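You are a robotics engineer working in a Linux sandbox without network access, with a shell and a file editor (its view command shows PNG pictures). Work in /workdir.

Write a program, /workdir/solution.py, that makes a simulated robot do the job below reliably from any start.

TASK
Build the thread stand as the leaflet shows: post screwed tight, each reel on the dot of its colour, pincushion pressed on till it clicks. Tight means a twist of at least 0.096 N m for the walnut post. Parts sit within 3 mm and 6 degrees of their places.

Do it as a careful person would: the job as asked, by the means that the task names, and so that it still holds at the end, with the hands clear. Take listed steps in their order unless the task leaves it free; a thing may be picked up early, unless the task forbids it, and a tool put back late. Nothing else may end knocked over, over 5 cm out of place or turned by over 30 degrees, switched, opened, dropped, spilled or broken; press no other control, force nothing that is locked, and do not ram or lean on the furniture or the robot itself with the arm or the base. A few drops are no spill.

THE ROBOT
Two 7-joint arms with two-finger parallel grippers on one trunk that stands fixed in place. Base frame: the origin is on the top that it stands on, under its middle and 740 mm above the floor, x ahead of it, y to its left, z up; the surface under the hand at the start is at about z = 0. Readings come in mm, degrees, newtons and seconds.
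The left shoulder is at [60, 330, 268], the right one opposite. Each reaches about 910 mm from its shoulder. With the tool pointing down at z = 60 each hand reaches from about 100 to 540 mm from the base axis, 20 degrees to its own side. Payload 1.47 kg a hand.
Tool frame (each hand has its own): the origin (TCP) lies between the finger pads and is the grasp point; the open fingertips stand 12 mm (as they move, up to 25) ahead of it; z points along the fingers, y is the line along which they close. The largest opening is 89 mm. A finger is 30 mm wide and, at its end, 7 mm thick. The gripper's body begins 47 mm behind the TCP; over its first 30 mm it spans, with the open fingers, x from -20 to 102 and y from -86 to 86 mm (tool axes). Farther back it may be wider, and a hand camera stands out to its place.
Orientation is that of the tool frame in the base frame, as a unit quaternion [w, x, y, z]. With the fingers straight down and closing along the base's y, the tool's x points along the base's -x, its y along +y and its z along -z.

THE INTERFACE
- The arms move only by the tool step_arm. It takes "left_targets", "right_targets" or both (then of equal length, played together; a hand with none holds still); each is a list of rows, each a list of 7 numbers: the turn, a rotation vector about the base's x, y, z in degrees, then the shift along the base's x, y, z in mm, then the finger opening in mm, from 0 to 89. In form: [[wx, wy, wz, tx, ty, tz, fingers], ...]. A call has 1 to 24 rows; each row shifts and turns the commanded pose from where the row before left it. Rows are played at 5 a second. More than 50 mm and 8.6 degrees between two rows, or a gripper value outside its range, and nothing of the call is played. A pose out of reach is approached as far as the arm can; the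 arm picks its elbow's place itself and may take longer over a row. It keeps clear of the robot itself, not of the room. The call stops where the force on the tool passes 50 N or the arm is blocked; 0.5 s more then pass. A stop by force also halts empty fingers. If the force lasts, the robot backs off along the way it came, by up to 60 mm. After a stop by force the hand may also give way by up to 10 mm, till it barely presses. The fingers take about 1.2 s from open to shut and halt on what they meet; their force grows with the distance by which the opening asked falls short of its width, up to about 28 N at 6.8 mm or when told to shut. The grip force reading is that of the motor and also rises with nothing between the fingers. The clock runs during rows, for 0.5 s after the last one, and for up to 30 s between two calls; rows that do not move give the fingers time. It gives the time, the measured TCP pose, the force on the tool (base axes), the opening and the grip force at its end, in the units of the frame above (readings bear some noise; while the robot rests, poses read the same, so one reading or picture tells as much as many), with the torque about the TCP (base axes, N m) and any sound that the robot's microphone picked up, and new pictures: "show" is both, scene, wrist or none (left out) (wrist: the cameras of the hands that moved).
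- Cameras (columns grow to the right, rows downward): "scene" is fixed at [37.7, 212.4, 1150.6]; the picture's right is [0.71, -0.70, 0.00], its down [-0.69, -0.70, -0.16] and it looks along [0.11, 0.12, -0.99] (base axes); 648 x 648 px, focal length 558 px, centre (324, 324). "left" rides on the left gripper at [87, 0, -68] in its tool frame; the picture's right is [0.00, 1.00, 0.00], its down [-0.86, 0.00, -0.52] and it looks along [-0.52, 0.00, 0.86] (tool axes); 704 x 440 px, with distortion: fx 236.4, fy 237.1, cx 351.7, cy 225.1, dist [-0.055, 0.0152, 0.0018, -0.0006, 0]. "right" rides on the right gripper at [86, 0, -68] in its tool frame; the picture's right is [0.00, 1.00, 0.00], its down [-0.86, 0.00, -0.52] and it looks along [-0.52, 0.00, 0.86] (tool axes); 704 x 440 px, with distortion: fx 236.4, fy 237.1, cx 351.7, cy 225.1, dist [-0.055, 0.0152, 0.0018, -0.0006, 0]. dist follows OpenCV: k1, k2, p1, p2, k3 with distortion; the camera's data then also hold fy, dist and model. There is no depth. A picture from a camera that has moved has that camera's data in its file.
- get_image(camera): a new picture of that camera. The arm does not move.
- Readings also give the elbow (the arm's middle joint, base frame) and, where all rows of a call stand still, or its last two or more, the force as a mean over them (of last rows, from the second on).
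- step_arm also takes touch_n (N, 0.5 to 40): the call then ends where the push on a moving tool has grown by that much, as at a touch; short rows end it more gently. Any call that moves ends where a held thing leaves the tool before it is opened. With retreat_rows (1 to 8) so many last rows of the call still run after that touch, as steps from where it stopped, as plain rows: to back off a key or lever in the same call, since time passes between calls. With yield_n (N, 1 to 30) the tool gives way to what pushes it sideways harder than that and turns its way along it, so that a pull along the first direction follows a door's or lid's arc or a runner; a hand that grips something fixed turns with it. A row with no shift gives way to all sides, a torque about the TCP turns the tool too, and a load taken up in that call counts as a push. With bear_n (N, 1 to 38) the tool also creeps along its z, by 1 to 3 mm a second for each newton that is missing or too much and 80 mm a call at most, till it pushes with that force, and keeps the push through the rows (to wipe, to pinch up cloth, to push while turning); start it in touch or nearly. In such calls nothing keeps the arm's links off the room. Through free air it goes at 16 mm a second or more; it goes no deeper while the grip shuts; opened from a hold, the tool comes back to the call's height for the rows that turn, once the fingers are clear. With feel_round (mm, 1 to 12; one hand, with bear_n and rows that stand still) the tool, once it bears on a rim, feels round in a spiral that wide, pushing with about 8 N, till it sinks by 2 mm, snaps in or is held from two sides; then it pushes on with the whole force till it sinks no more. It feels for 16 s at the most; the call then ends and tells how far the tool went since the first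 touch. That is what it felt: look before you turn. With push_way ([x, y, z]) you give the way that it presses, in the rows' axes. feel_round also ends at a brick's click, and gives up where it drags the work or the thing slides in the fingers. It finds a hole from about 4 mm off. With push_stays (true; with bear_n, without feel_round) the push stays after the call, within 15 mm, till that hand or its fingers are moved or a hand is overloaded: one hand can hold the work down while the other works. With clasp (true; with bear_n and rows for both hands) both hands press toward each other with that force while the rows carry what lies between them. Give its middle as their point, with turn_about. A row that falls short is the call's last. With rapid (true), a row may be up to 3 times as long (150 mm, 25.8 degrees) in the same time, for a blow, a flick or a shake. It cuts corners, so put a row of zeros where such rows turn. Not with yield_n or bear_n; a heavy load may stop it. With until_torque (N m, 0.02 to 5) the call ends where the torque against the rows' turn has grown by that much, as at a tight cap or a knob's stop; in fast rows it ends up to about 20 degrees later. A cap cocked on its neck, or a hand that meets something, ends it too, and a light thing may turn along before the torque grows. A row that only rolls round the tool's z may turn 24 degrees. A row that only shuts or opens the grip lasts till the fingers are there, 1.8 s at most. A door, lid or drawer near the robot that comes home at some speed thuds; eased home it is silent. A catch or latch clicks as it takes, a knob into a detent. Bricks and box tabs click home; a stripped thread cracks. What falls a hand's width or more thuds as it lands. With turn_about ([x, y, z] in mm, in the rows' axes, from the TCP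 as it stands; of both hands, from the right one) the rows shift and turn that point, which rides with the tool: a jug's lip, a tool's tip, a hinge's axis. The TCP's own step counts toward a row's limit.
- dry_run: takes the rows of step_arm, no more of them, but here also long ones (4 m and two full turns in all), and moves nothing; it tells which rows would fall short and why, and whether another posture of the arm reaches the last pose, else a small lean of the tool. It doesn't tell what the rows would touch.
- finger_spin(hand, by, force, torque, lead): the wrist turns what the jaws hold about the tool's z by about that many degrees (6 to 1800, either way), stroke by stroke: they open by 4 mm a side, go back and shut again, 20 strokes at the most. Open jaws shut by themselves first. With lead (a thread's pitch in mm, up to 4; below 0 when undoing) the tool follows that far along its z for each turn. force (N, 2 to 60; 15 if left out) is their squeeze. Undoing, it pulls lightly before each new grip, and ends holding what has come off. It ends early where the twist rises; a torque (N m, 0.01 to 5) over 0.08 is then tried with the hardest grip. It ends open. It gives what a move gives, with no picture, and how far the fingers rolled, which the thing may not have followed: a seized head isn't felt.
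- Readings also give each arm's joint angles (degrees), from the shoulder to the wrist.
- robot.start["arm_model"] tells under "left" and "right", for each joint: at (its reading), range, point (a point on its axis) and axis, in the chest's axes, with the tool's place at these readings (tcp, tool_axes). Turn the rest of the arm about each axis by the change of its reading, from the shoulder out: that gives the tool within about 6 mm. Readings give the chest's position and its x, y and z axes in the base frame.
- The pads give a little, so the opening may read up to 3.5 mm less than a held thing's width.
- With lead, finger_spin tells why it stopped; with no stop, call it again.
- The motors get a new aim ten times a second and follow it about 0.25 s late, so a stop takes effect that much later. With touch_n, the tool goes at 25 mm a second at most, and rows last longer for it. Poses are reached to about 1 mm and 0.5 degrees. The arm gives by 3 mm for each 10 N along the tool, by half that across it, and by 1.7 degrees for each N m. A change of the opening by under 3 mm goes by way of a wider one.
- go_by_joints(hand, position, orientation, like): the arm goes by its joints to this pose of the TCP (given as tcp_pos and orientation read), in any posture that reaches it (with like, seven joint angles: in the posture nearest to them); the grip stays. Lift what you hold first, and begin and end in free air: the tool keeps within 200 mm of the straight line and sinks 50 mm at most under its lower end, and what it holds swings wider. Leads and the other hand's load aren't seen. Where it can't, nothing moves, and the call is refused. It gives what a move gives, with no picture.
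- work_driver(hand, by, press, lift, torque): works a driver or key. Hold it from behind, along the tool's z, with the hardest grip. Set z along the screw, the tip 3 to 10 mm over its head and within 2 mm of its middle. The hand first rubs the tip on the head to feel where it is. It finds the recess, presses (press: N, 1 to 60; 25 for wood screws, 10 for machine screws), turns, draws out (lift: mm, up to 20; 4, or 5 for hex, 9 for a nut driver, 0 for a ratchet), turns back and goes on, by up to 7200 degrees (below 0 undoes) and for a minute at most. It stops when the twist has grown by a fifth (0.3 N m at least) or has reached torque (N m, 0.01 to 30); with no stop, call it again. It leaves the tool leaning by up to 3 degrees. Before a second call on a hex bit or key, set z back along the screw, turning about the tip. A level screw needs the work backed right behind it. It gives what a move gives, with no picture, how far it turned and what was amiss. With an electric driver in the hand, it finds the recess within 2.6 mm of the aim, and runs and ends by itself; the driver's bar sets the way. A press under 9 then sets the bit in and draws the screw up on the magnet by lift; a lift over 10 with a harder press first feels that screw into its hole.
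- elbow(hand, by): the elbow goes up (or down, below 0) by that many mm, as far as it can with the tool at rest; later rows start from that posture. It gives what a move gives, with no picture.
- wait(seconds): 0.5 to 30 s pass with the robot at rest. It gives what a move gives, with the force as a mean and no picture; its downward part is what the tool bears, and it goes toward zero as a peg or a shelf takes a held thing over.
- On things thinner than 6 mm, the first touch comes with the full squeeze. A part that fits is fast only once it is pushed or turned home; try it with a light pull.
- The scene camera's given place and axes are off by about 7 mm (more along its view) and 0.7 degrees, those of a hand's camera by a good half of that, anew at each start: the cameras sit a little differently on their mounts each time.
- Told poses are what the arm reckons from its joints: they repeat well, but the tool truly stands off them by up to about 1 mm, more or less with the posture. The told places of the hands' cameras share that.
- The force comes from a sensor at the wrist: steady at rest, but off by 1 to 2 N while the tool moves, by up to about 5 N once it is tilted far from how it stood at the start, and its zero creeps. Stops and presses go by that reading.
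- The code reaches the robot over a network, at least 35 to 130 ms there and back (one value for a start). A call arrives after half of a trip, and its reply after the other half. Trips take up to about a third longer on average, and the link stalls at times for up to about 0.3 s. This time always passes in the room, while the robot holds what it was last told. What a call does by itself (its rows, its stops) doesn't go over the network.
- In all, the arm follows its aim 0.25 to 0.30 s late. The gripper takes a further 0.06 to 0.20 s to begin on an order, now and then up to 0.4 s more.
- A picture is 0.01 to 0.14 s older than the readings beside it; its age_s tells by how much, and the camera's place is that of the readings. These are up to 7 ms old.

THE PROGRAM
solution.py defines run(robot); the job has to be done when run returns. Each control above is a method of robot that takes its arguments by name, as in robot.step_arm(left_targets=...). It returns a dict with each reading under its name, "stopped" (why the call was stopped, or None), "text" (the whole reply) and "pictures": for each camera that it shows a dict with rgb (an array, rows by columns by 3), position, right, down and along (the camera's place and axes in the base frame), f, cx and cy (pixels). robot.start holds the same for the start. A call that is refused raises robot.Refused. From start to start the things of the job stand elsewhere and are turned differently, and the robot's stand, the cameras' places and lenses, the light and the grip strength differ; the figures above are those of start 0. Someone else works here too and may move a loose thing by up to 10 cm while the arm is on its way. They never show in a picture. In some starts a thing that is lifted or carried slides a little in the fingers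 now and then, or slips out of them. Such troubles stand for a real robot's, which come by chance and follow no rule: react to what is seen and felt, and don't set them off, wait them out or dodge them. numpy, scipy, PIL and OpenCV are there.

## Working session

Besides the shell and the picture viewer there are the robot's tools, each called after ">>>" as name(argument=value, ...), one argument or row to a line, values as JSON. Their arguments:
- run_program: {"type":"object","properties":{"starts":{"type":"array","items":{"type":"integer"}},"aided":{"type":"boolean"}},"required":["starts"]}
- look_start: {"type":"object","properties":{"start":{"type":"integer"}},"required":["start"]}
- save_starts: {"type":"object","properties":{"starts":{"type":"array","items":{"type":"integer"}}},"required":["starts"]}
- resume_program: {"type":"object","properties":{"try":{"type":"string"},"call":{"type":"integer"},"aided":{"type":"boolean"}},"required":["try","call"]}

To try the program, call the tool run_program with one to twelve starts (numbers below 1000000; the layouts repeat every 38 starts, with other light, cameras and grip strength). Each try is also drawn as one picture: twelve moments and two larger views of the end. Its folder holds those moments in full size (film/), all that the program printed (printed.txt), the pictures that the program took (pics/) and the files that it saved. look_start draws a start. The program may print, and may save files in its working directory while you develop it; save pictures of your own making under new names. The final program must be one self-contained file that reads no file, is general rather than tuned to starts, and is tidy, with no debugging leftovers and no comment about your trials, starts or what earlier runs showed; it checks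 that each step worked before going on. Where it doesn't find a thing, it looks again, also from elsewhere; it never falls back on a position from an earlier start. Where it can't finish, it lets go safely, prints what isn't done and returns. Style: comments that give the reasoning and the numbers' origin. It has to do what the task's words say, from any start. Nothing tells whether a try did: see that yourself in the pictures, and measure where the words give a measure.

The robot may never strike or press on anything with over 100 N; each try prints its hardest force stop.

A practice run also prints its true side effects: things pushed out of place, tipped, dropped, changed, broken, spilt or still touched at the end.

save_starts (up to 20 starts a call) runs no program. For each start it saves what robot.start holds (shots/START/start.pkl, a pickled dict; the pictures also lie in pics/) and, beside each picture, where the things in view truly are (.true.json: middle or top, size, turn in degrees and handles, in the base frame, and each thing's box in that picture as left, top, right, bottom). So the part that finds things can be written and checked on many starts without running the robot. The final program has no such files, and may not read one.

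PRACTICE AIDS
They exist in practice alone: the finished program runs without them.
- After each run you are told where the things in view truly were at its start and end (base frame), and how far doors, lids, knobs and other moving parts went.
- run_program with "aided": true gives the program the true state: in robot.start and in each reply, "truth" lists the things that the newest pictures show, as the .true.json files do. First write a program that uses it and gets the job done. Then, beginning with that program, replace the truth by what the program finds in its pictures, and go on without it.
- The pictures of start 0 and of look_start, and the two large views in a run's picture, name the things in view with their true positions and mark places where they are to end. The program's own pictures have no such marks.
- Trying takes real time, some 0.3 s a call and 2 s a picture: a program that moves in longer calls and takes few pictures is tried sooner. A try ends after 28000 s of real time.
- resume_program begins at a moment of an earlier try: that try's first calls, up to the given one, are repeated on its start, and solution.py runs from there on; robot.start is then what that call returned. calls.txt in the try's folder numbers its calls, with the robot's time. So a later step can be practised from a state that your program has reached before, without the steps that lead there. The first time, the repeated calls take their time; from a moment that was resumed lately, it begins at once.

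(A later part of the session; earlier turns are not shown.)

```bash
cd /workdir; cat src/a_base.py src/b_shapes.py src/c_view.py
```

```text
import contextlib
import functools
import itertools
from collections import namedtuple

import cv2
import numpy as np
from scipy import ndimage
from scipy.spatial import cKDTree
from scipy.spatial.distance import cdist
from scipy.spatial.transform import Rotation

UP = np.array([0.0, 0.0, 1.0])


class Setback(Exception):
    """A step did not work out; the caller looks again and makes a new attempt."""


class Impasse(Exception):
    """More attempts would not help."""


# ---------------------------------------------------------------- geometry

def unit(v):
    return v / np.maximum(np.linalg.norm(v, axis=-1, keepdims=True), 1e-9)


def wrap(angle, period=360.0):
    return (angle + period / 2) % period - period / 2


def heading(angle):
    """The level unit vector at this angle from the base's x."""
    return np.array([np.cos(np.radians(angle)), np.sin(np.radians(angle)), 0.0])


def bearing(v):
    return float(np.degrees(np.arctan2(v[1], v[0])))


def spread(a, b):
    """The level distance between two points."""
    return float(np.hypot(a[0] - b[0], a[1] - b[1]))


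def angle_between(a, b):
    return float(np.degrees(np.arccos(np.clip(unit(a) @ unit(b), -1, 1))))


def turn(rotvec):
    return Rotation.from_rotvec(rotvec, degrees=True).as_matrix()


def rotvec(matrix):
    return Rotation.from_matrix(matrix).as_rotvec(degrees=True)


def swing(start, end):
    """The least turn that takes one direction into another."""
    return turn(unit(np.cross(start, end)) * angle_between(start, end))


@functools.lru_cache(maxsize=4096)
def tool_axes(azimuth, tilt=0.0):
    """A tool that points down with its camera towards `azimuth`, then leans about the line
    on which the fingers close: a positive tilt lifts the camera's side."""
    x = heading(azimuth)
    return np.column_stack([x, np.cross(-UP, x), -UP]) @ turn([0, tilt, 0])


class Pose(namedtuple("Pose", "p R")):
    """Place and axes of a tool or of a part."""

    def shifted(self, by):
        return Pose(self.p + by, self.R)

    def raised(self, by):
        return Pose(self.p + by * UP, self.R)

    def turned(self, matrix, about):
        return Pose(about + matrix @ (self.p - about), matrix @ self.R)

    def outward(self, local):
        return np.asarray(local) @ self.R.T + self.p

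    def inward(self, points):
        return (np.asarray(points) - self.p) @ self.R

    def carrying(self, other):
        return Pose(self.outward(other.p), self.R @ other.R)

    def inverse(self):
        return Pose(-self.R.T @ self.p, self.R.T)

    @property
    def axis(self):
        return self.R[:, 2]

    @property
    def azimuth(self):
        return bearing(self.R[:, 1]) + 90

    @property
    def tilt(self):
        return float(np.degrees(np.arctan2(self.R[2, 0], -self.R[2, 2])))


def tool_pose(p, azimuth, tilt=0.0):
    return Pose(np.array(p, float), tool_axes(azimuth, tilt))


def between(a, b, step=45.0):
    """Poses on the straight way from a (left out) to b, within the limits of a row."""
    change = rotvec(b.R @ a.R.T)
    n = int(np.ceil(max(1, np.linalg.norm(b.p - a.p) / step, np.linalg.norm(change) / 8)))
    return [Pose(a.p + (b.p - a.p) * k / n, turn(change * k / n) @ a.R) for k in range(1, n + 1)]


# ---------------------------------------------------------------- the parts and the hand

class Lathe:
    """A turned solid. Its profile runs from the bottom up as (radius, height) pairs; a third
    entry marks a ring where the surface or its colour breaks, so that it always shows."""

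    def __init__(self, profile, at=(0.0, 0.0)):
        self.r, self.z = np.array([q[:2] for q in profile], float).T
        self.marked = [len(q) > 2 for q in profile]
        self.at = np.array([*at, 0.0])

    def cones(self, inset):
        """Its solid stretches, shrunk by `inset`: rows of x, y, bottom, top, radius at the bottom, slope."""
        return [(*self.at[:2], z0 + inset, z1 - inset, r0 + (r1 - r0) * inset / (z1 - z0) - inset, (r1 - r0) / (z1 - z0))
                for r0, r1, z0, z1 in zip(self.r, self.r[1:], self.z, self.z[1:]) if z1 - z0 > 3 * inset]

    def outline(self, eye, spacing):
        """Points and directions of the rings and flanks that show as edges from `eye`."""
        eye = eye - self.at
        reach, toward = np.hypot(eye[0], eye[1]), np.arctan2(eye[1], eye[0])
        r, z = np.r_[0, self.r, 0], np.r_[self.z[0], self.z, self.z[-1]]
        dr, dz = np.diff(r), np.diff(z)
        points, ways = [], []
        for k in range(1, len(r) - 1):
            count = max(10, int(2 * np.pi * r[k] / spacing))
            phi = (np.arange(count) + 0.5) * 2 * np.pi / count
            below, above = [(reach * np.cos(phi) - r[k]) * dz[j] > (eye[2] - z[k]) * dr[j] for j in (k - 1, k)]
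            phi = toward + phi[(below | above) if self.marked[k - 1] else (below ^ above)]
            points.append(np.c_[r[k] * np.cos(phi), r[k] * np.sin(phi), 0 * phi + z[k]])
            ways.append(np.c_[-np.sin(phi), np.cos(phi), 0 * phi])
            if dz[k] < 1.5:
                continue
            graze = (r[k] + dr[k] / dz[k] * (eye[2] - z[k])) / max(reach, 1e-6)
            if abs(graze) < 0.97:
                count = max(1, int(dz[k] * np.hypot(reach, 1) / np.linalg.norm(eye) / spacing + 0.5))
                share = (np.arange(count)[:, None] + 0.5) / count
                for phi in toward + np.arccos(graze) * np.array([-1, 1]):
                    out = np.array([np.cos(phi), np.sin(phi), 0])
                    points.append(r[k] * out + z[k] * UP + share * (dr[k] * out + dz[k] * UP))
                    ways.append(np.tile(unit(dr[k] * out + dz[k] * UP), (count, 1)))
        return np.vstack(points) + self.at, np.vstack(ways)

    def skin(self, spacing):
        """Points all over its sides and its top."""
        heights = np.unique(np.r_[self.z, np.arange(self.z[0], self.z[-1], 1.5 * spacing)])
        rings = [(np.interp(z, self.z, self.r), z) for z in heights]
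        rings += [(r, self.z[-1]) for r in np.arange(0.1, self.r[-1], 2 * spacing)]
        return self.at + np.array([r * heading(a) + z * UP for r, z in rings
                                   for a in np.linspace(0, 360, int(2 * np.pi * r / spacing) + 5)[1:]])


class Bore:
    """The mouth of a hole in a flat face; `facing` is +1 on a top and -1 on an underside."""

    def __init__(self, radius, z, facing):
        self.radius, self.z, self.facing = radius, z, facing

    def outline(self, eye, spacing):
        count = max(14, int(2 * np.pi * self.radius / spacing)) if (eye[2] - self.z) * self.facing > 15 else 0
        phi = np.arange(count) * 2 * np.pi / max(count, 1)
        return (np.c_[self.radius * np.cos(phi), self.radius * np.sin(phi), 0 * phi + self.z],
                np.c_[-np.sin(phi), np.cos(phi), 0 * phi])


class Shape:
    """A part's form. Its origin is the middle of its underside, and its z is its axis."""

    def __init__(self, solids, bores=()):
        self.solids, self.bores = solids, list(bores)
        self.skin = np.vstack([solid.skin(6) for solid in solids])
        self.cones = np.array([cone for solid in solids for cone in solid.cones(0.25)]).T
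        self.height = max(solid.z[-1] for solid in solids)
        self.radius = max(solid.r.max() for solid in solids)

    def middle(self, pose):
        return pose.outward([0, 0, self.height / 2])

    def bottom(self, pose):
        return pose.p[2] + (self.skin @ pose.R[2]).min()

    def resting(self, at, level, axes):
        """The pose with these axes in which its middle is over `at` and it rests on the level."""
        pose = Pose(np.r_[at[:2], 0] - axes[:, 2] * self.height / 2, axes)
        return pose.raised(level - self.bottom(pose))

    def contains(self, points):
        x, y, bottom, top, radius, slope = self.cones
        px, py, pz = points.T[..., None]
        return ((pz > bottom) & (pz < top) & (np.hypot(px - x, py - y) < radius + slope * (pz - bottom))).any(axis=1)

    def covers(self, points, eye):
        """Which of the points this shape hides from the eye (all in the shape's frame)."""
        x, y, bottom, top, radius, slope = self.cones
        (px, py, pz), (wx, wy, wz) = points.T[..., None], (eye - points + 1e-6).T[..., None]
        first, last = np.sort([(bottom - pz) / wz, (top - pz) / wz], axis=0).clip(0, 1)
        # Along the line of sight, the squared distance from the axis less the squared radius is a parabola.
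        px, py, radius, growth = px - x, py - y, radius + slope * (pz - bottom), slope * wz
        a, b, c = wx ** 2 + wy ** 2 - growth ** 2, px * wx + py * wy - radius * growth, px ** 2 + py ** 2 - radius ** 2
        at = np.array([first, last, np.clip(-b / np.maximum(a, 1e-6), first, last)])
        return ((first < last) & (((a * at + 2 * b) * at + c).min(axis=0) < 0)).any(axis=1)

    def outline(self, eye, spacing):
        points, ways = map(np.vstack, zip(*[q.outline(eye, spacing) for q in self.solids + self.bores]))
        shown = ~self.covers(points, eye)
        return points[shown], ways[shown]


# The parts' sizes in mm, as the hands' cameras measure them.
EDGE = "edge"
FOOT_TOP, BOSS_TOP, STUD_TOP, PEG_CIRCLE, PEG_TOP, DOT_RADIUS = 16.0, 21.5, 33.0, 48.2, 64.8, 20.75
SHOULDER, SPIGOT_TOP = 75.0, 112.0          # of the post, from its bottom
STUB_CIRCLE, TIER_TOP, STUB_TOP = 41.2, 7.0, 21.3
# The dots' bearings in the foot's frame, whose x runs from blue to green as in the leaflet's
# view from above. The thimbles stand on that x too.
DOTS = {"green": 45.0, "blue": 135.0, "red": 225.0, "yellow": 315.0}
PEGS = {colour: PEG_CIRCLE * heading(angle) for colour, angle in DOTS.items()}
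STUBS = [STUB_CIRCLE * heading(0), STUB_CIRCLE * heading(180)]

FOOT = Shape([Lathe([(76, 0), (76, 11.4), (72.6, FOOT_TOP, EDGE)]),
              Lathe([(12.8, FOOT_TOP), (12.8, BOSS_TOP, EDGE)]), Lathe([(3.6, BOSS_TOP), (3.6, STUD_TOP)])]
             + [Lathe([(DOT_RADIUS, FOOT_TOP), (DOT_RADIUS, FOOT_TOP + 0.2, EDGE)], at[:2]) for at in PEGS.values()]
             + [Lathe([(2.6, FOOT_TOP), (2.6, PEG_TOP)], at[:2]) for at in PEGS.values()])
POST = Shape([Lathe([(11.9, 0), (11.9, 13, EDGE), (9.9, 13.1, EDGE), (8.3, 58.5), (11.4, 72), (11.4, SHOULDER, EDGE),
                     (4.8, SHOULDER + 0.1), (4.8, SPIGOT_TOP, EDGE)])])
REEL = Shape([Lathe([(16.1, 0), (16.1, 4, EDGE), (14.5, 4.1, EDGE), (14.5, 37.9, EDGE), (16.1, 38, EDGE), (16.1, 42, EDGE)])],
             [Bore(3.2, 42, 1), Bore(3.2, 0, -1)])
TIER = Shape([Lathe([(56.3, 0), (56.3, TIER_TOP, EDGE)]), Lathe([(12, TIER_TOP, EDGE), (12, 25, EDGE)])]
             + [Lathe([(5.8, TIER_TOP, EDGE), (5.8, STUB_TOP - 2), (4.3, STUB_TOP)], at[:2]) for at in STUBS],
             [Bore(5.2, 25, 1)])
THIMBLE = Shape([Lathe([(9.5, 0), (9.5, 3.3), (8.7, 3.9, EDGE), (7.4, 18.5), (5.9, 21.5, EDGE)])], [Bore(6.8, 0, -1)])
CUSHION = Shape([Lathe([(10.5, 0), (10.5, 13), (15, 15), (20.4, 20), (22.1, 26), (22.1, 32), (20.1, 38), (15, 42), (7, 44)])])


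def fingertip(opening):
    """The fingers swing on links of 55 mm, which takes their tips from 12 to 25 mm ahead of the TCP."""
    return np.sqrt(55 ** 2 - (opening / 2 - 9) ** 2) - 30


@functools.lru_cache
def hand_boxes(opening):
    """The hand as boxes (low corner, high corner) in the tool's frame: the fingers with their
    links, the body, and last the camera on its bracket."""
    half, tip = opening / 2, fingertip(opening)
    finger = [((-15, half, tip - 22), (15, half + 7.5, tip)),
              ((-15, half, tip - 48), (15, half + 14, tip - 22)),
              ((-17, half + 4, tip - 68), (17, half + 30, tip - 42)),
              ((-21, 0, -77), (21, 0.65 * half + 57, -47))]
    mirrored = [((lo[0], -hi[1], lo[2]), (hi[0], -lo[1], hi[2])) for lo, hi in finger]
    body = [((-38, -55, -150), (38, 55, -77)), ((-46, -46, -290), (46, 46, -150))]
    camera = [((20, -22, -135), (103, 22, -47))]
    return np.array(finger + mirrored + body + camera, float)


def hand_bottom(tool, opening):
    """The height of the hand's lowest corner."""
    return tool.p[2] + (hand_boxes(opening) * tool.R[2]).min(axis=1).sum(axis=1).min()

# ---------------------------------------------------------------- pictures

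def sample(image, pixels):
    """The image's values at these (column, row) places, interpolated; 0 outside."""
    flat = np.asarray(pixels, np.float32).reshape(-1, 2)
    padded = np.pad(flat, ((0, -len(flat) % 1024 + 1024), (0, 0))).reshape(-1, 1024, 2)
    values = cv2.remap(image, padded, None, cv2.INTER_LINEAR).reshape(-1, *image.shape[2:])
    return values[:len(flat)].reshape(*np.shape(pixels)[:-1], *image.shape[2:])


class View:
    """A picture of a hand's camera, with all that is needed to measure in it."""

    def __init__(self, picture, arm):
        self.arm, self.tool, self.opening = arm, arm.pose, arm.width
        self.rgb = picture["rgb"]
        axes = np.column_stack([picture[name] for name in ("right", "down", "along")])
        self.given = Pose(np.array(picture["position"], float), Rotation.from_matrix(axes).as_matrix())
        self.focal = np.array([picture["f"], picture.get("fy", picture["f"])])
        self.centre = np.array([picture["cx"], picture["cy"]])
        self.dist = np.array(picture.get("dist", np.zeros(5)), float)
        self.covering = []      # (shape, pose) of the known things that may hide others
        self.kept = {}

    @property
    def camera(self):
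        return self.given.carrying(self.arm.lens)

    def pixels(self, local):
        """Projects points of the camera's frame; those outside its field land far off."""
        k1, k2, p1, p2, k3 = self.dist
        depth = np.maximum(local[..., 2], 1e-3)
        x, y = np.clip(local[..., 0] / depth, -2.5, 2.5), np.clip(local[..., 1] / depth, -2.5, 2.5)
        r2 = x * x + y * y
        radial = 1 + r2 * (k1 + r2 * (k2 + r2 * k3))
        bent = np.stack([x * radial + 2 * p1 * x * y + p2 * (r2 + 2 * x * x),
                         y * radial + 2 * p2 * x * y + p1 * (r2 + 2 * y * y)], axis=-1)
        return bent * self.focal + self.centre

    def project(self, points):
        return self.pixels(self.camera.inward(points))

    def rays(self, pixels):
        """Directions, in the base frame, of the rays through these pixels."""
        matrix = np.array([[self.focal[0], 0, self.centre[0]], [0, self.focal[1], self.centre[1]], [0, 0, 1]])
        flat = cv2.undistortPoints(np.reshape(pixels, (-1, 1, 2)).astype(float), matrix, self.dist)[:, 0]
        return unit(np.c_[flat, np.ones(len(flat))] @ self.camera.R.T)

    def behind_hand(self, points, margin):
        """Which points the hand's own fingers and body hide, taken `margin` mm fatter."""
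        eye = self.tool.inward(self.camera.p)
        boxes = hand_boxes(round(self.opening))[:9]
        way = self.tool.inward(points)[:, None] - eye + 1e-9
        one, other = (boxes[:, 0] - margin - eye) / way, (boxes[:, 1] + margin - eye) / way
        enters, leaves = np.minimum(one, other).max(axis=2), np.maximum(one, other).min(axis=2)
        return ((enters < leaves) & (enters > 0) & (enters < 1)).any(axis=1)

    def behind_pillars(self, points):
        """Which points the arms' columns or the mast hide, or are inside them."""
        way = (self.camera.p - points)[..., :2]
        hidden = False
        for pillar in self.arm.pillars:
            offset = pillar.at[:2] - points[..., :2]
            share = ((offset * way).sum(axis=-1) / ((way ** 2).sum(axis=-1) + 1e-6)).clip(0, 1)
            hidden |= np.linalg.norm(offset - share[..., None] * way, axis=-1) < pillar.r[0] - 8
        return hidden

    def inside(self, pixels, border=4):
        size = np.array(self.rgb.shape[1::-1])
        return ((pixels > border) & (pixels < size - 1 - border)).all(axis=-1)

    def remember(self, key, make):
        if key not in self.kept:
            self.kept[key] = make()

    @property
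    def clear(self):
        """1 where the picture shows the room and not the hand."""
        def make():
            rows, columns = np.mgrid[2:self.rgb.shape[0]:4, 2:self.rgb.shape[1]:4]
            far = self.camera.p + 400 * self.rays(np.stack([columns, rows], axis=-1))
            hidden = self.behind_hand(far, 2.5).reshape(rows.shape)
            return cv2.resize((~hidden).astype(np.uint8), self.rgb.shape[1::-1], interpolation=cv2.INTER_NEAREST)
        return self.remember("clear", make)

    def shows(self, points):
        pixels = self.project(points)
        return self.inside(pixels) & (sample(self.clear, pixels) > 0) & ~self.behind_pillars(points)

    @property
    def tones(self):
        """Lightness, redness and blueness as logarithms of ratios, so that exposure and colour
        cast only add a constant; the table's own tone is taken off, which removes that."""
        def make():
            red, green, blue = np.moveaxis(np.log(self.rgb.astype(np.float32) + 12), -1, 0)
            tones = np.dstack([(red + green + blue) / 3, red - green, blue - (red + green) / 2])
            some = cv2.resize(tones, None, fx=0.125, fy=0.125, interpolation=cv2.INTER_AREA).reshape(-1, 3)
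            # Under any light the table is the commonest bright thing of a yellowish hue.
            wood = some[(some[:, 2] < -0.15) & (some[:, 1] < -0.6 * some[:, 2]) & (some[:, 1] > -0.05)
                        & (some[:, 0] > np.log(70))]
            return tones - np.median(wood if len(wood) > 50 else some, axis=0)
        return self.remember("tones", make)

    @property
    def texture(self):
        """How full of edges each neighbourhood is, and how many of them run across the others:
        the latter is high on small things and nil on wood grain and straight rims."""
        def make():
            tones = cv2.GaussianBlur(self.tones * np.float32([1, 2.5, 2]), (0, 0), 1)
            gx, gy = cv2.Scharr(tones, -1, 1, 0) / 32, cv2.Scharr(tones, -1, 0, 1) / 32
            squared = gx * gx + gy * gy
            xx, yy, xy = (cv2.GaussianBlur((a * b).sum(-1) / (squared.sum(-1) + 0.04 ** 2), (0, 0), 4)
                          for a, b in ((gx, gx), (gy, gy), (gx, gy)))
            edges = cv2.GaussianBlur(squared[..., 0] / (squared[..., 0] + 0.06 ** 2), (0, 0), 5)
            return np.dstack([edges, xx + yy - np.hypot(xx - yy, 2 * xy)])
        return self.remember("texture", make)

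    def grain(self, level):
        """How the edges run, at 1 / 2**level of the size: twice the gradient's angle as a vector
        whose length goes to 1 on a clear edge of any contrast."""
        def make():
            tones = self.tones * np.float32([1, 2.5, 2])
            for _ in range(level):
                tones = cv2.pyrDown(tones)
            gx, gy = cv2.Scharr(tones, -1, 1, 0) / 32, cv2.Scharr(tones, -1, 0, 1) / 32
            xx, yy, xy = (gx * gx).sum(-1), (gy * gy).sum(-1), (gx * gy).sum(-1)
            field = np.dstack([xx - yy, 2 * xy]) / (xx + yy + 0.05 ** 2)[..., None]
            return cv2.GaussianBlur(field, (0, 0), 0.6)
        return self.remember(("grain", level), make)

    def trace(self, shape, seen, spacing=3.0):
        """The shape's edges that show, when it has the pose `seen` in the camera's frame: their
        points in the shape's frame, their pixels and their normals. Spacing is in pixels."""
        distance = np.linalg.norm(seen.outward([0, 0, shape.height / 2]))
        points, ways = shape.outline(seen.inverse().p, spacing * distance / self.focal[0])
        local = seen.outward(points)
        pixels = self.pixels(local)
        world = self.camera.outward(local)
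        shown = self.inside(pixels) & ~self.behind_hand(world, 1.0)
        for other, pose in self.covering:
            if spread(pose.p, self.camera.outward(seen.p)) < 130:
                shown &= ~other.covers(pose.inward(world), pose.inward(self.camera.p))
        along = unit(self.pixels(seen.outward(points + 0.2 * ways)) - pixels)
        return points[shown], pixels[shown], np.c_[-along[:, 1], along[:, 0]][shown]

    def edges_near(self, pixels, normals, reach):
        """For each pixel, how far along its normal the nearest clear edge lies, and its weight."""
        image = self.remember("colours", lambda: cv2.GaussianBlur(self.rgb.astype(np.float32), (0, 0), 0.6))
        steps = np.arange(-reach - 1.5, reach + 1.6, 0.5)
        across = pixels[:, None] + steps[:, None] * normals[:, None]
        aside = np.c_[-normals[:, 1], normals[:, 0]][:, None]
        colours = sum(sample(image, across + k * aside) for k in (-1, 0, 1)) / 3
        change = (colours[:, 2:] - colours[:, :-2]) / (colours.mean(axis=(1, 2), keepdims=True) + 25)
        grey = change.mean(axis=2, keepdims=True)
        slope = np.sqrt(grey[..., 0] ** 2 + 4 * ((change - grey) ** 2).sum(axis=2))
        before, here, after = slope[:, :-2], slope[:, 1:-1], slope[:, 2:]
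        offsets = steps[2:-2] + 0.25 * (after - before) / np.maximum(2 * here - before - after, 1e-6)
        merit = np.where((here >= before) & (here > after), here / (1 + (steps[2:-2] / reach) ** 2), 0)
        best = (np.arange(len(pixels)), merit.argmax(axis=1))
        strength = np.where(merit[best] > 0, here[best], 0)
        return np.where(strength > 0, offsets[best], 0), strength ** 2 / (strength ** 2 + 0.05 ** 2)


def fit(views, shape, seen_by, spreads, reaches=(4, 2.5, 1.5, 1.5)):
    """Moves a shape until its outline lies on the edges in the views. seen_by(x, view) is its
    pose in a view's camera frame for the unknowns x, which start at 0 and are expected within
    `spreads`. Returns x and the share of the outline that found an edge within a pixel."""
    spreads = np.array(spreads, float)
    x, support = np.zeros(len(spreads)), 0.0
    for reach in reaches:
        marks = []
        for view in views:
            points, pixels, normals = view.trace(shape, seen_by(x, view))
            if len(points) >= 8:
                offsets, weights = view.edges_near(pixels, normals, reach)
                marks.append((view, points, pixels + offsets[:, None] * normals, normals, weights))
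        if not marks:
            return x, 0.0

        def gaps(x):
            return np.concatenate([((view.pixels(seen_by(x, view).outward(points)) - found) * normals).sum(axis=1)
                                   for view, points, found, normals, _ in marks])

        weights = np.concatenate([mark[4] for mark in marks])
        for _ in range(4):
            gap = gaps(x)
            slopes = np.column_stack([(gaps(x + 0.01 * one) - gap) / 0.01 for one in np.eye(len(x))])
            # Edges are good to about half a pixel, but neighbours err together: hence the low trust.
            trust = weights / (1 + (gap / (0.35 * reach)) ** 2)
            x = x - np.linalg.solve(slopes.T @ (trust[:, None] * slopes) + np.diag(spreads ** -2),
                                    slopes.T @ (trust * gap) + x / spreads ** 2)
        support = float(np.mean(weights * (np.abs(gaps(x)) < 1.0)))
    return x, support
```

```bash
cd /workdir; cat src/d_arm.py src/e_bench.py
```

```text
# ---------------------------------------------------------------- the arms

# From arm_model: shoulder to elbow, elbow to wrist, and the wrist's offsets to the TCP.
UPPER_ARM, FOREARM, WRIST_ASIDE, WRIST_BEHIND = 297.7, 351.2, 76.0, 246.8
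# The elbow's range keeps the wrist 134 to 649 mm from the shoulder; some is held in reserve.
WRIST_NEAREST, WRIST_FARTHEST = 142.0, 644.0
ROLL_LIMIT = 158.0      # the last joint ends at 175 degrees, and the elbow's drift takes some
WIDE_OPEN = 88.0


class Arm:
    """One arm: its readings, the pose that it was told, and its ways of moving."""

    def __init__(self, robot, side):
        self.robot, self.side = robot, side
        model = robot.start["arm_model"][side]
        self.shoulder = np.add(robot.start["chest position"], model["point"][0])
        self.outward = np.sign(self.shoulder[1])    # the sense in which it swings to its own side
        self.sense = np.sign(model["axis"][0][2])   # whether its first joint counts up or down
        # The arms' columns and the scene camera's mast, as thick as the robot's own guard takes them.
        self.pillars = [Lathe([(64, 0), (64, 330)], self.shoulder[:2] * [1, flip]) for flip in (1, -1)]
        self.pillars.append(Lathe([(52, 0), (52, 130)]))
        self.clicked = False                        # whether a click was heard as it moved
        self.read(robot.start)
        self.told = self.pose
        self.opening = min(WIDE_OPEN, self.width)
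        self.lens = Pose(np.zeros(3), np.eye(3))    # the camera's true pose in its given one
        self.load = None                            # the part in the fingers
        self.grasp = None                           # and its pose in the tool's frame

    def read(self, reply):
        w, x, y, z = reply[self.side + "_orientation"]
        self.pose = Pose(np.array(reply[self.side + "_tcp_pos"], float),
                         Rotation.from_quat([x, y, z, w]).as_matrix())
        self.width = reply[self.side + "_gripper_width"]
        self.force = np.array(reply.get(self.side + "_mean force", reply[self.side + "_ft_force"]))  #DEV
        self.joints = np.array(reply[self.side + "_joint angles"])
        self.reply = reply  #DEV
        self.stopped = reply["stopped"] or ""
        self.clicked |= any("snap" in line or "click" in line for line in reply["text"].splitlines() if "heard" in line)

    def ask(self, control, **arguments):
        try:
            self.read(getattr(self.robot, control)(**arguments))
        except self.robot.Refused as refusal:
            raise Setback(f"the robot refused {control}: {refusal}") from refusal

    def radius(self, p):
        return spread(p, self.shoulder)

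    def bearing(self, p):
        return bearing(p - self.shoulder)

    def around(self, radius, angle, z):
        """The point at this distance and bearing from the arm's own axis."""
        return self.shoulder * [1, 1, 0] + radius * heading(angle) + z * UP

    def posture(self, pose):
        """Wrist, elbow and last joint's angle with the elbow up, as the arm holds it by itself."""
        flange = pose.p - WRIST_BEHIND * pose.axis
        aside = unit(np.cross(pose.axis, heading(self.bearing(flange) + 90)))
        wrist = flange - WRIST_ASIDE * aside
        span = np.linalg.norm(wrist - self.shoulder)
        line = (wrist - self.shoulder) / span
        along = (UPPER_ARM ** 2 - FOREARM ** 2 + span ** 2) / (2 * span)
        across = np.sqrt(max(UPPER_ARM ** 2 - along ** 2, 0))
        outer = np.cross(line, heading(self.bearing(flange) + 90))
        return wrist, self.shoulder + along * line + across * outer, bearing(aside @ pose.R)

    def strain(self, pose):
        """0 for an easy pose, up to 1 at the end of the arm's ranges, infinite beyond."""
        wrist, _, roll = self.posture(pose)
        span = np.linalg.norm(wrist - self.shoulder)
        strain = max(0.0, (WRIST_NEAREST + 40 - span) / 40, (span - WRIST_FARTHEST + 30) / 30,
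                     (abs(roll) - ROLL_LIMIT + 50) / 50)
        return strain if strain <= 1 else np.inf

    def arc(self, a, b):
        """Poses from a (left out) to b that swing round the arm's own axis, so that neither
        the first nor the last joint has to pass its end."""
        def polar(pose):
            angle = self.bearing(pose.p)
            return np.array([self.radius(pose.p), angle, pose.p[2],
                             wrap(pose.azimuth - angle), pose.tilt])

        def pose_at(share):
            radius, angle, z, roll, tilt = first + share * change
            askew = turn(rotvec(leans[1] @ leans[0].T) * share) @ leans[0]
            return Pose(self.around(radius, angle, z), tool_axes(angle + roll, tilt) @ askew)

        first, change = polar(a), polar(b) - polar(a)
        leans = [tool_axes(pose.azimuth, pose.tilt).T @ pose.R for pose in (a, b)]
        sweep = np.radians(change[1]) * max(self.radius(a.p), self.radius(b.p))
        turning = np.hypot(change[1] + change[3], change[4]) + np.linalg.norm(rotvec(leans[1] @ leans[0].T))
        n = int(np.ceil(max(1, np.linalg.norm([change[0], sweep, change[2]]) / 46, turning / 8.2)))
        return [pose_at(k / n) for k in range(1, n + 1)]

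    def rows(self, poses):
        return [[*map(float, rotvec(b.R @ a.R.T)), *map(float, b.p - a.p), float(self.opening)]
                for a, b in zip([self.told] + poses, poses)]

    def manages(self, poses):
        """Whether the robot itself sees no obstacle in its joints or its body on this way."""
        kept = np.unique(np.linspace(0, len(poses) - 1, 24).round().astype(int))
        rows = self.rows([poses[k] for k in kept])
        try:
            return "short" not in self.robot.dry_run(**{self.side + "_targets": rows})["text"]
        except self.robot.Refused:
            return False

    def play(self, poses, **options):
        """Runs through the poses; tells whether the last one was reached without a stop."""
        for k in range(0, len(poses), 24):
            part = poses[k:k + 24]
            self.ask("step_arm", **{self.side + "_targets": self.rows(part)}, **options)
            miss = self.pose.p - part[-1].p
            if self.stopped or np.linalg.norm(miss) > 4 or np.linalg.norm(rotvec(self.pose.R @ part[-1].R.T)) > 3:
                self.told = self.pose
                return False
            # The joints stick by some tenths of a millimetre, now this way and now that, so the
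            # readings are only blended into what the arm is taken to have been told.
            self.told = Pose(part[-1].p + 0.3 * miss,
                             turn(0.3 * rotvec(self.pose.R @ part[-1].R.T)) @ part[-1].R)
        return True

    def line(self, goal, step=45.0, **options):
        return self.play(between(self.told, goal, step), **options)

    def set_fingers(self, opening):
        self.opening = opening
        told = self.told
        self.play([told])
        if not self.stopped:
            self.told = told

    def call(self, control, **arguments):
        """A control that moves the arm by itself and leaves it told to stay where it is."""
        self.ask(control, hand=self.side, **arguments)
        self.told = self.pose

    def drifted(self, by):
        """The elbow drifts sideways as the tool rolls, and the wrist may flip over after a steep
        tilt; the arm's ranges are then no longer as reckoned."""
        aside = wrap(self.joints[0] * self.sense - self.bearing(self.posture(self.pose)[0]))
        return abs(aside) > by or abs(self.joints[4]) > 45 + by or self.joints[5] < 0

    def straighten(self, pose):
        """Goes to the pose in the plain posture, with the arm in one upright plane, if the robot finds a way."""
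        angle = self.bearing(pose.p)
        plain = [self.sense * angle, -15, 0, 125, 0, 80, -self.sense * wrap(pose.azimuth - angle)]
        x, y, z, w = Rotation.from_matrix(pose.R).as_quat()
        try:
            self.call("go_by_joints", position=pose.p.tolist(), orientation=[w, x, y, z], like=[*map(float, plain)])
        except Setback as setback:
            note("straighten", setback)  #DEV
            return False
        return True


# ---------------------------------------------------------------- the bench and the ways over it

# width: between the pads. hold: the stretch of the axis that the pads may take. pinch: the height
# aimed at, which the fingertips pass by `depth`. ledge: what the fingers must stay above.
# lying: the axis' lean when it has fallen over. steady: a lean from which it surely falls upright,
# half of the angle at which its middle would pass the edge of its base.
# wobble: how many degrees it may lean towards a pad, as they only touch it on a narrow rim.
# slack: how far it can slip down and still be caught; the post is, by its spigot.
Kind = namedtuple("Kind", "shape width hold pinch depth ledge lying steady wobble slack", defaults=(0.1, 0))
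KINDS = {"foot": Kind(FOOT, 7, (23, 33), 29, 5, BOSS_TOP, None, 0),
         "post": Kind(POST, 23, (60, 75), 73.5, 12, 0, 90, 6, wobble=2.5, slack=40),
         "reel": Kind(REEL, 32, (4, 42), 32, 12, 0, 90, 18),
         "tier": Kind(TIER, 24, (8, 25), 18, 8, TIER_TOP, None, 18),
         "thimble": Kind(THIMBLE, 17, (4, 19), 13, 8, 0, 98, 21),
         "pincushion": Kind(CUSHION, 44, (22, 36), 29, 11, 0, 70, 11)}
BOARD_TOP = 8.0
THREAD_START = 27.0     # the post's underside when it rests on the stud, four turns short of the boss
HIGH = 330.0            # the leaflet, the tallest thing on the table, stands 265 mm high
FINGER_ROOM = 16.0      # how much wider than a part the fingers stand when they come and go
# The camera meets the table at a tilt of -30 degrees, the wrist at 63. With the hand turned
# sideways the wrist stays higher, and the gripper's body sets the limit.
TILTS = (0, -10, 10, -18, 18, -28, 28, 40, 50, 60)
MID_TILT, FLATTEST = 20, 74
# An idle arm is swung out to its own side, with the hump of its shoulder away from the middle,
# and stretched so far that its upper arm does not lean back over the table. Till the clutter is
# charted, it stays near straight ahead, where the hump keeps behind and between the columns.
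PARK_ANGLES, FIRST_PARK_ANGLE, PARK_RADIUS = {"left": 125, "right": 90}, 15, 500
# Let go this far above its seat, a reel still has 19 mm of its peg to guide it down, and the hand
# stays above the post.
EARLY = 30.0


class Part:
    """A part, and its place in the stand: at `place` in the frame of `base`, on a pin that stands `pin` higher."""

    def __init__(self, kind, base=None, place=None, pin=None, colour=None):
        self.kind, self.base, self.place, self.pin, self.colour = kind, base, place, pin, colour
        self.name = f"{colour} {kind}" if colour else kind
        self.form = KINDS[kind]
        self.shape = self.form.shape
        self.pose = None        # None while it is not known where it is
        self.last_seen = None   # where to begin looking for it then
        self.surveys = 0        # how often the whole table has been searched for it
        self.tint = np.zeros(4)     # how strongly a reel has shown each of the threads' colours
        self.fitted = base is None

    @property
    def middle(self):
        return self.shape.middle(self.pose)

    @property
    def lean(self):
        return angle_between(self.pose.axis, UP)

    @property
    def opening(self):
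        return self.form.width + FINGER_ROOM

    @property
    def seat(self):
        base = self.base.pose if self.base.fitted else self.base.seat
        return Pose(base.outward(self.place), base.R)

    @property
    def seated(self):
        """The task allows 3 mm and 6 degrees. Nothing can sink below its seat but the post, along its
        thread; and the pincushion is too round to show a lean."""
        off = self.middle - self.shape.middle(self.seat)
        spin = wrap(bearing(self.pose.R[:, 0]) - bearing(self.seat.R[:, 0]), 180) if self.kind == "tier" else 0
        lean = self.lean if self.kind != "pincushion" else 0
        return np.hypot(*off[:2]) < 3 and -9 < off[2] < 4 and max(lean, abs(spin)) < 5

    def lose(self, near):
        self.pose, self.last_seen, self.fitted = None, near, False

    def girth(self, grasp, width):
        """How thick it is between the pads when it is held so."""
        x, y, z = grasp.outward(self.shape.skin).T
        return 2 * np.abs(y[(np.abs(x) < 16) & (z < fingertip(width) + 1) & (z > fingertip(width) - 40)]).max(initial=0)

    def grasps(self):
        """Tool poses that hold the part, each with a cost. The fingers always close square to its axis."""
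        form, pose = self.form, self.pose
        if self.lean < 25:
            frames = [(swing(UP, pose.axis) @ tool_axes(azimuth, tilt), abs(tilt) / 25)
                      for azimuth in range(0, 360, 15) for tilt in TILTS]
            pinches = [form.pinch, form.pinch + 4]
        else:
            azimuths = range(0, 360, 15) if self.lean > 165 else bearing(pose.axis) + np.array([0, 180])
            frames = [(tool_axes(azimuth, tilt), 0) for azimuth in azimuths for tilt in TILTS]
            pinches = np.mean(form.hold) + np.array([0, 3, -3, 6])
        tip = fingertip(form.width)
        floor = max(self.shape.bottom(pose), 0) + form.ledge + 2.5
        stretch = pose.outward(np.arange(*form.hold)[:, None] * UP)
        for (axes, cost), (rank, pinch) in itertools.product(frames, enumerate(pinches)):
            tool = Pose(pose.outward(pinch * UP) + (form.depth - tip) * axes[:, 2], axes)
            tool = tool.raised(max(0, floor - tool.p[2] - tip * axes[2, 2] + 15 * abs(axes[2, 0])))
            x, _, z = tool.inward(stretch).T
            covered = np.sum((np.abs(x) < 14) & (z < tip - 1) & (z > tip - 32))
            if covered >= 4 and hand_bottom(tool, form.width) > floor - form.ledge - 1:
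                yield cost + 0.3 * rank + 4 / covered, tool

    def held_by(self, tool):
        """Its pose in the tool's frame. A reel's ends are alike, so the handier one counts as its top."""
        grasp = tool.inverse().carrying(self.pose)
        if self.kind == "reel" and grasp.axis @ tool_axes(0, MID_TILT)[2] < 0:
            return grasp.turned(turn(180 * grasp.R[:, 0]), self.shape.middle(grasp))
        return grasp

    def mountings(self, grasp):
        """Tool poses that have the part, held so, in its seat or above it on its pin, each with a cost."""
        seat, tilt = self.seat, np.degrees(np.arctan2(grasp.axis[0], -grasp.axis[2]))
        if self.kind == "tier":
            # At a steeper tilt the tier would hide the stand from the camera.
            return [(0, seat.turned(turn(spin * UP), seat.p).carrying(grasp.inverse())) for spin in (0, 180) if tilt < 15]
        frames = [tool_axes(azimuth, round(tilt)) for azimuth in range(0, 360, 10) if -32 < tilt < 65]
        frames = [swing(axes @ grasp.axis, UP) @ axes for axes in frames]
        seated = [(0, Pose(seat.p - axes @ grasp.p, axes)) for axes in frames]
        return seated + [(1.2, tool.raised(EARLY)) for _, tool in seated if self.kind == "reel"]

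    def settings(self, grasp, spot):
        """Tool poses that stand the part, held so, on the table, each with a cost. A part that is
        upside down is laid on its side, since the hand can't turn it farther at one go; so is one
        that has swung too far in the fingers."""
        upright = MID_TILT + wrap(np.degrees(np.arctan2(grasp.axis[0], -grasp.axis[2])) - MID_TILT)
        choices = []
        for tilt in {round(np.clip(upright, min(TILTS), most)) for most in (max(TILTS), FLATTEST)}:
            lean = abs(upright - tilt)
            if lean <= self.form.steady:
                cost = 2 * lean / self.form.steady
            elif self.lean > 140 and abs(lean - self.form.lying) < 25:
                cost = abs(lean - self.form.lying) / 10
            else:
                cost = 12
            ends = [self.shape.resting(spot, 0, tool_axes(azimuth, tilt) @ grasp.R) for azimuth in range(0, 360, 20)]
            choices += [(cost, end.carrying(grasp.inverse())) for end in ends]
        return choices


def box_gap(boxes, points):
    """The least distance between any of the boxes and any of the points."""
    lowest, highest = boxes[:, 0].min(axis=0), boxes[:, 1].max(axis=0)
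    points = points[((points > lowest - 40) & (points < highest + 40)).all(axis=1), None]
    outside = np.maximum(boxes[:, 0] - points, points - boxes[:, 1]).clip(0)
    return float(np.sqrt((outside ** 2).sum(axis=2).min(initial=40 ** 2)))


def arm_gap(arm, tool, boxes, points):
    """How near the hand, the wrist and the forearm (about 45 mm in radius) come to the points."""
    wrist, elbow, _ = arm.posture(tool)
    gap = box_gap(boxes, tool.inward(points))
    if wrist[2] > points[:, 2].max(initial=0) + 90:
        return gap
    return min(gap, cdist(wrist + np.linspace(0, 0.6, 4)[:, None] * (elbow - wrist), points).min(initial=99) - 45)


def hover(tool):
    """Where the hand stops on its way to a pose, to look: the fingers are then out of the line of sight."""
    return tool.shifted(40 * UP - 60 * tool.axis)


class Bench:
    """What is known to stand on the table, and how the arms can move among it."""

    def __init__(self, robot):
        self.robot = robot
        self.arms = [Arm(robot, side) for side in ("left", "right")]
        self.foot = foot = Part("foot")
        self.post = Part("post", foot, THREAD_START * UP, STUD_TOP - THREAD_START)
        shoulder = BOSS_TOP + SHOULDER
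        self.tier = tier = Part("tier", foot, shoulder * UP, SPIGOT_TOP - SHOULDER)
        self.cushion = Part("pincushion", tier, TIER.height * UP, SPIGOT_TOP - SHOULDER - TIER.height)
        # In the leaflet's order.
        self.parts = [foot, self.post,
                      *[Part("reel", foot, PEGS[colour] + FOOT_TOP * UP, PEG_TOP - FOOT_TOP, colour) for colour in DOTS],
                      tier, *[Part("thimble", tier, stub + TIER_TOP * UP, STUB_TOP - TIER_TOP) for stub in STUBS],
                      self.cushion]
        self.top = self.bare = self.boards = self.clutter = np.zeros((0, 3))
        self.pillars = np.vstack([pillar.skin(14) for pillar in self.arms[0].pillars])
        self.snags = []     # poses on the way to which the hand met something that was not seen
        self.swings = dict.fromkeys(self.arms, FIRST_PARK_ANGLE)    # how far out each arm may swing

    def standing(self, without=None):
        """The parts that are known to be on the table or on the stand."""
        skip = [without] + [arm.load for arm in self.arms]
        return [part for part in self.parts if part.pose and part not in skip]

    def things(self, without=None):
        return np.vstack([part.pose.outward(part.shape.skin) for part in self.standing(without)] + [self.boards])

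    def hindrance(self, arm, tool, opening, things, wanted=12.0):
        """A cost for a pose: 0 when the arm is at ease and `wanted` mm clear of everything, infinite
        when it would touch something. Clutter is only roughly known, so it never rules a pose out."""
        cost = max(arm.strain(tool), arm.strain(hover(tool)))
        if cost == np.inf or hand_bottom(tool, opening) < 1 or arm.posture(tool)[0][2] < 56:
            return np.inf
        boxes = hand_boxes(opening)
        near, own = arm_gap(arm, tool, boxes, things), box_gap(boxes, tool.inward(self.pillars))
        if min(near, own) < 1.5:
            return np.inf
        cost += 3 * sum(spread(snag.p, tool.p) < 25 and abs(snag.R[:, 1] @ tool.R[:, 1]) > 0.9 for snag in self.snags)
        return (cost + 3 * max(0, 1 - near / wanted) ** 2 + 3 * max(0, 1 - own / 30)
                + 6 * max(0, 1 - arm_gap(arm, tool, boxes, self.clutter) / 40))

    def ranked(self, arm, part, choices, things):
        """The (cost, tool pose) choices that are free of obstacles, best first."""
        costed = [(cost + self.hindrance(arm, tool, part.opening, things), tool) for cost, tool in choices]
        return sorted([choice for choice in costed if choice[0] < np.inf], key=lambda choice: choice[0])

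    def mountings(self, arm, part, grasp):
        return self.ranked(arm, part, part.mountings(grasp), self.things(part))

    def spots(self, part):
        """Places on the bare table, well away from everything, from which an arm that can mount the
        part takes it with ease; the nearer ones first."""
        grasp = tool_pose((part.form.pinch + 12) * UP, 0).inverse()
        spins = range(0, 180, 30) if part.kind == "tier" else [0]
        costs = [min([cost for spin in spins for cost, _ in self.mountings(arm, part, Pose(grasp.p, turn(spin * UP) @ grasp.R))],
                     default=np.inf) for arm in self.arms]
        builders = [arm for arm, cost in zip(self.arms, costs) if cost <= min(costs) + 1]
        grid = table_grid(20).reshape(-1, 3)
        radii = np.array([np.linalg.norm((grid - arm.shoulder)[:, :2], axis=1) for arm in builders])
        grid = grid[((radii > 270) & (radii < 570)).any(axis=0)]
        bare, reach = cKDTree(self.bare), part.shape.radius + 25
        for angle in range(0, 360, 45):
            grid = grid[bare.query(grid + reach * heading(angle))[0] < 4]
        others = np.vstack([self.things(part), self.pillars, self.clutter])
        room = cKDTree(others[:, :2]).query(grid[:, :2])[0] - part.shape.radius
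        order = np.argsort(np.linalg.norm(grid - part.middle, axis=1) + 6 * (75 - room).clip(0))
        spots = []
        for spot in grid[order][room[order] > 25]:
            if all(spread(spot, other) > 75 for other in spots):
                spots.append(spot)
        return spots[:20]

    def settings(self, arm, part, grasp, spots):
        """Poses that set the held part down on one of the first spots that this arm can serve."""
        things, found = self.things(part), []
        for spot in spots:
            choices = self.ranked(arm, part, part.settings(grasp, spot), things)
            found += [(cost + spread(spot, part.middle) / 400, tool) for cost, tool in choices[:2]]
            if sum(cost < 3 for cost, _ in found) >= 6:
                break
        return sorted(found, key=lambda choice: choice[0])

    def transfers(self, arm, part, puts_for):
        """(cost, pick, put) for the ways in which this arm can take the part and put it somewhere,
        best first. puts_for(grasp) gives the ranked puts; grasps that differ only by a turn about the
        part's axis share them."""
        known, found = {}, []
        for cost, pick in self.ranked(arm, part, part.grasps(), self.things(part)):
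            if len(found) > 200 and cost > min(option[0] for option in found) + 2:
                break
            grasp = part.held_by(pick)
            key = tuple(np.r_[grasp.p, 30 * (grasp.R.ravel() if part.kind == "tier" else grasp.axis)].round())
            if key not in known:
                known[key] = puts_for(grasp)
            found += [(cost + more, pick, put) for more, put in known[key]]
        return sorted(found, key=lambda option: option[0])

    def route(self, arm, start, goal):
        """Up, round and down again, at the lowest height at which hand and load pass over
        everything; so a part that slips out has not far to fall."""
        things = np.vstack([self.things(), self.clutter])
        boxes = hand_boxes(round(arm.opening))
        if arm.load:
            skin = arm.grasp.outward(arm.load.shape.skin)
            boxes = np.vstack([boxes, [[skin.min(axis=0), skin.max(axis=0)]]])
        wanted = max(5, min(25, *(arm_gap(arm, pose, boxes, things) - 2 for pose in (start, goal))))
        slack = arm.load.form.slack if arm.load else 0
        lowest = max(start.p[2] + slack, goal.p[2])
        for height in np.arange(lowest, max(lowest, HIGH + 60) + 1, 25):
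            up, over = (pose.raised(height - pose.p[2]) for pose in (start, goal))
            across = arm.arc(up, over)
            if all(arm_gap(arm, pose.raised(-slack), boxes, things) > wanted for pose in [up] + across):
                break
        return ((between(start, up) if up.p[2] > start.p[2] + 1 else []) + across
                + (between(over, goal) if over.p[2] > goal.p[2] + 1 else []))

    def reaches(self, arm, tool):
        """Whether the robot, which knows its own body best, can come down to this pose."""
        return arm.manages(self.route(arm, arm.told, hover(tool)) + between(hover(tool), tool))

    def travel(self, arm, goal):
        """Goes to the pose if the robot finds the way free, and tells whether it did."""
        way = self.route(arm, arm.told, goal)
        if not arm.manages(way):
            return False
        if not arm.play(way):
            raise Setback(f"the {arm.side} arm stopped on its way: {arm.stopped or 'it fell short'}")
        return True

    def rise(self, arm, angle=None, radius=None):
        """Takes the hand up to where it can swing freely, then round to this bearing, and the arm
        into its plain posture."""
        here = arm.bearing(arm.told.p)
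        roll = np.clip(wrap(arm.told.azimuth - here), -140, 140)
        ready = tool_pose(arm.around(np.clip(arm.radius(arm.told.p), 330, 480), here, HIGH), here + roll)
        for lift in (HIGH - arm.told.p[2], 120, 60, 0):
            way = between(arm.told, arm.told.raised(max(lift, 0)))
            way += arm.arc(way[-1], ready)
            if arm.manages(way):
                arm.play(way)
                break
        else:
            arm.line(arm.told.raised(max(HIGH - arm.told.p[2], 0)))
            if not (arm.straighten(ready) or arm.straighten(tool_pose(arm.around(400, here, HIGH + 100), here))):
                raise Setback(f"the {arm.side} arm finds no way up")
        if angle is not None:
            goal = tool_pose(arm.around(radius or arm.radius(ready.p), angle, HIGH), angle)
            if arm.drifted(8) and not arm.manages(arm.arc(arm.told, goal)):
                arm.straighten(arm.told)
            arm.play(arm.arc(arm.told, goal))
        if arm.drifted(8):
            arm.straighten(arm.told)

    def widen_swings(self):
        """The hump stands out by 130 mm to an arm's right, and is 50 mm in radius."""
        for arm in self.arms:
            for angle in range(FIRST_PARK_ANGLE, PARK_ANGLES[arm.side] + 1, 5):
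                if cdist([arm.around(130, arm.outward * angle - 90, 240)], self.clutter).min(initial=99) < 65:
                    break
                self.swings[arm] = angle

    def parked(self, arm):
        return np.linalg.norm(arm.pose.p - arm.around(PARK_RADIUS, arm.outward * self.swings[arm], HIGH)) < 20

    def park(self, arm):
        if not self.parked(arm):
            self.rise(arm, arm.outward * self.swings[arm], PARK_RADIUS)

    def use(self, arm, point):
        """Gets the other arm out of the way, and this one ready to work at the point."""
        for other in self.arms:
            if other is not arm:
                self.park(other)
        angle = arm.bearing(point)
        if arm.drifted(30) or abs(angle - arm.bearing(arm.told.p)) > 60:
            self.rise(arm, arm.outward * np.clip(arm.outward * angle, -110, self.swings[arm]))
```

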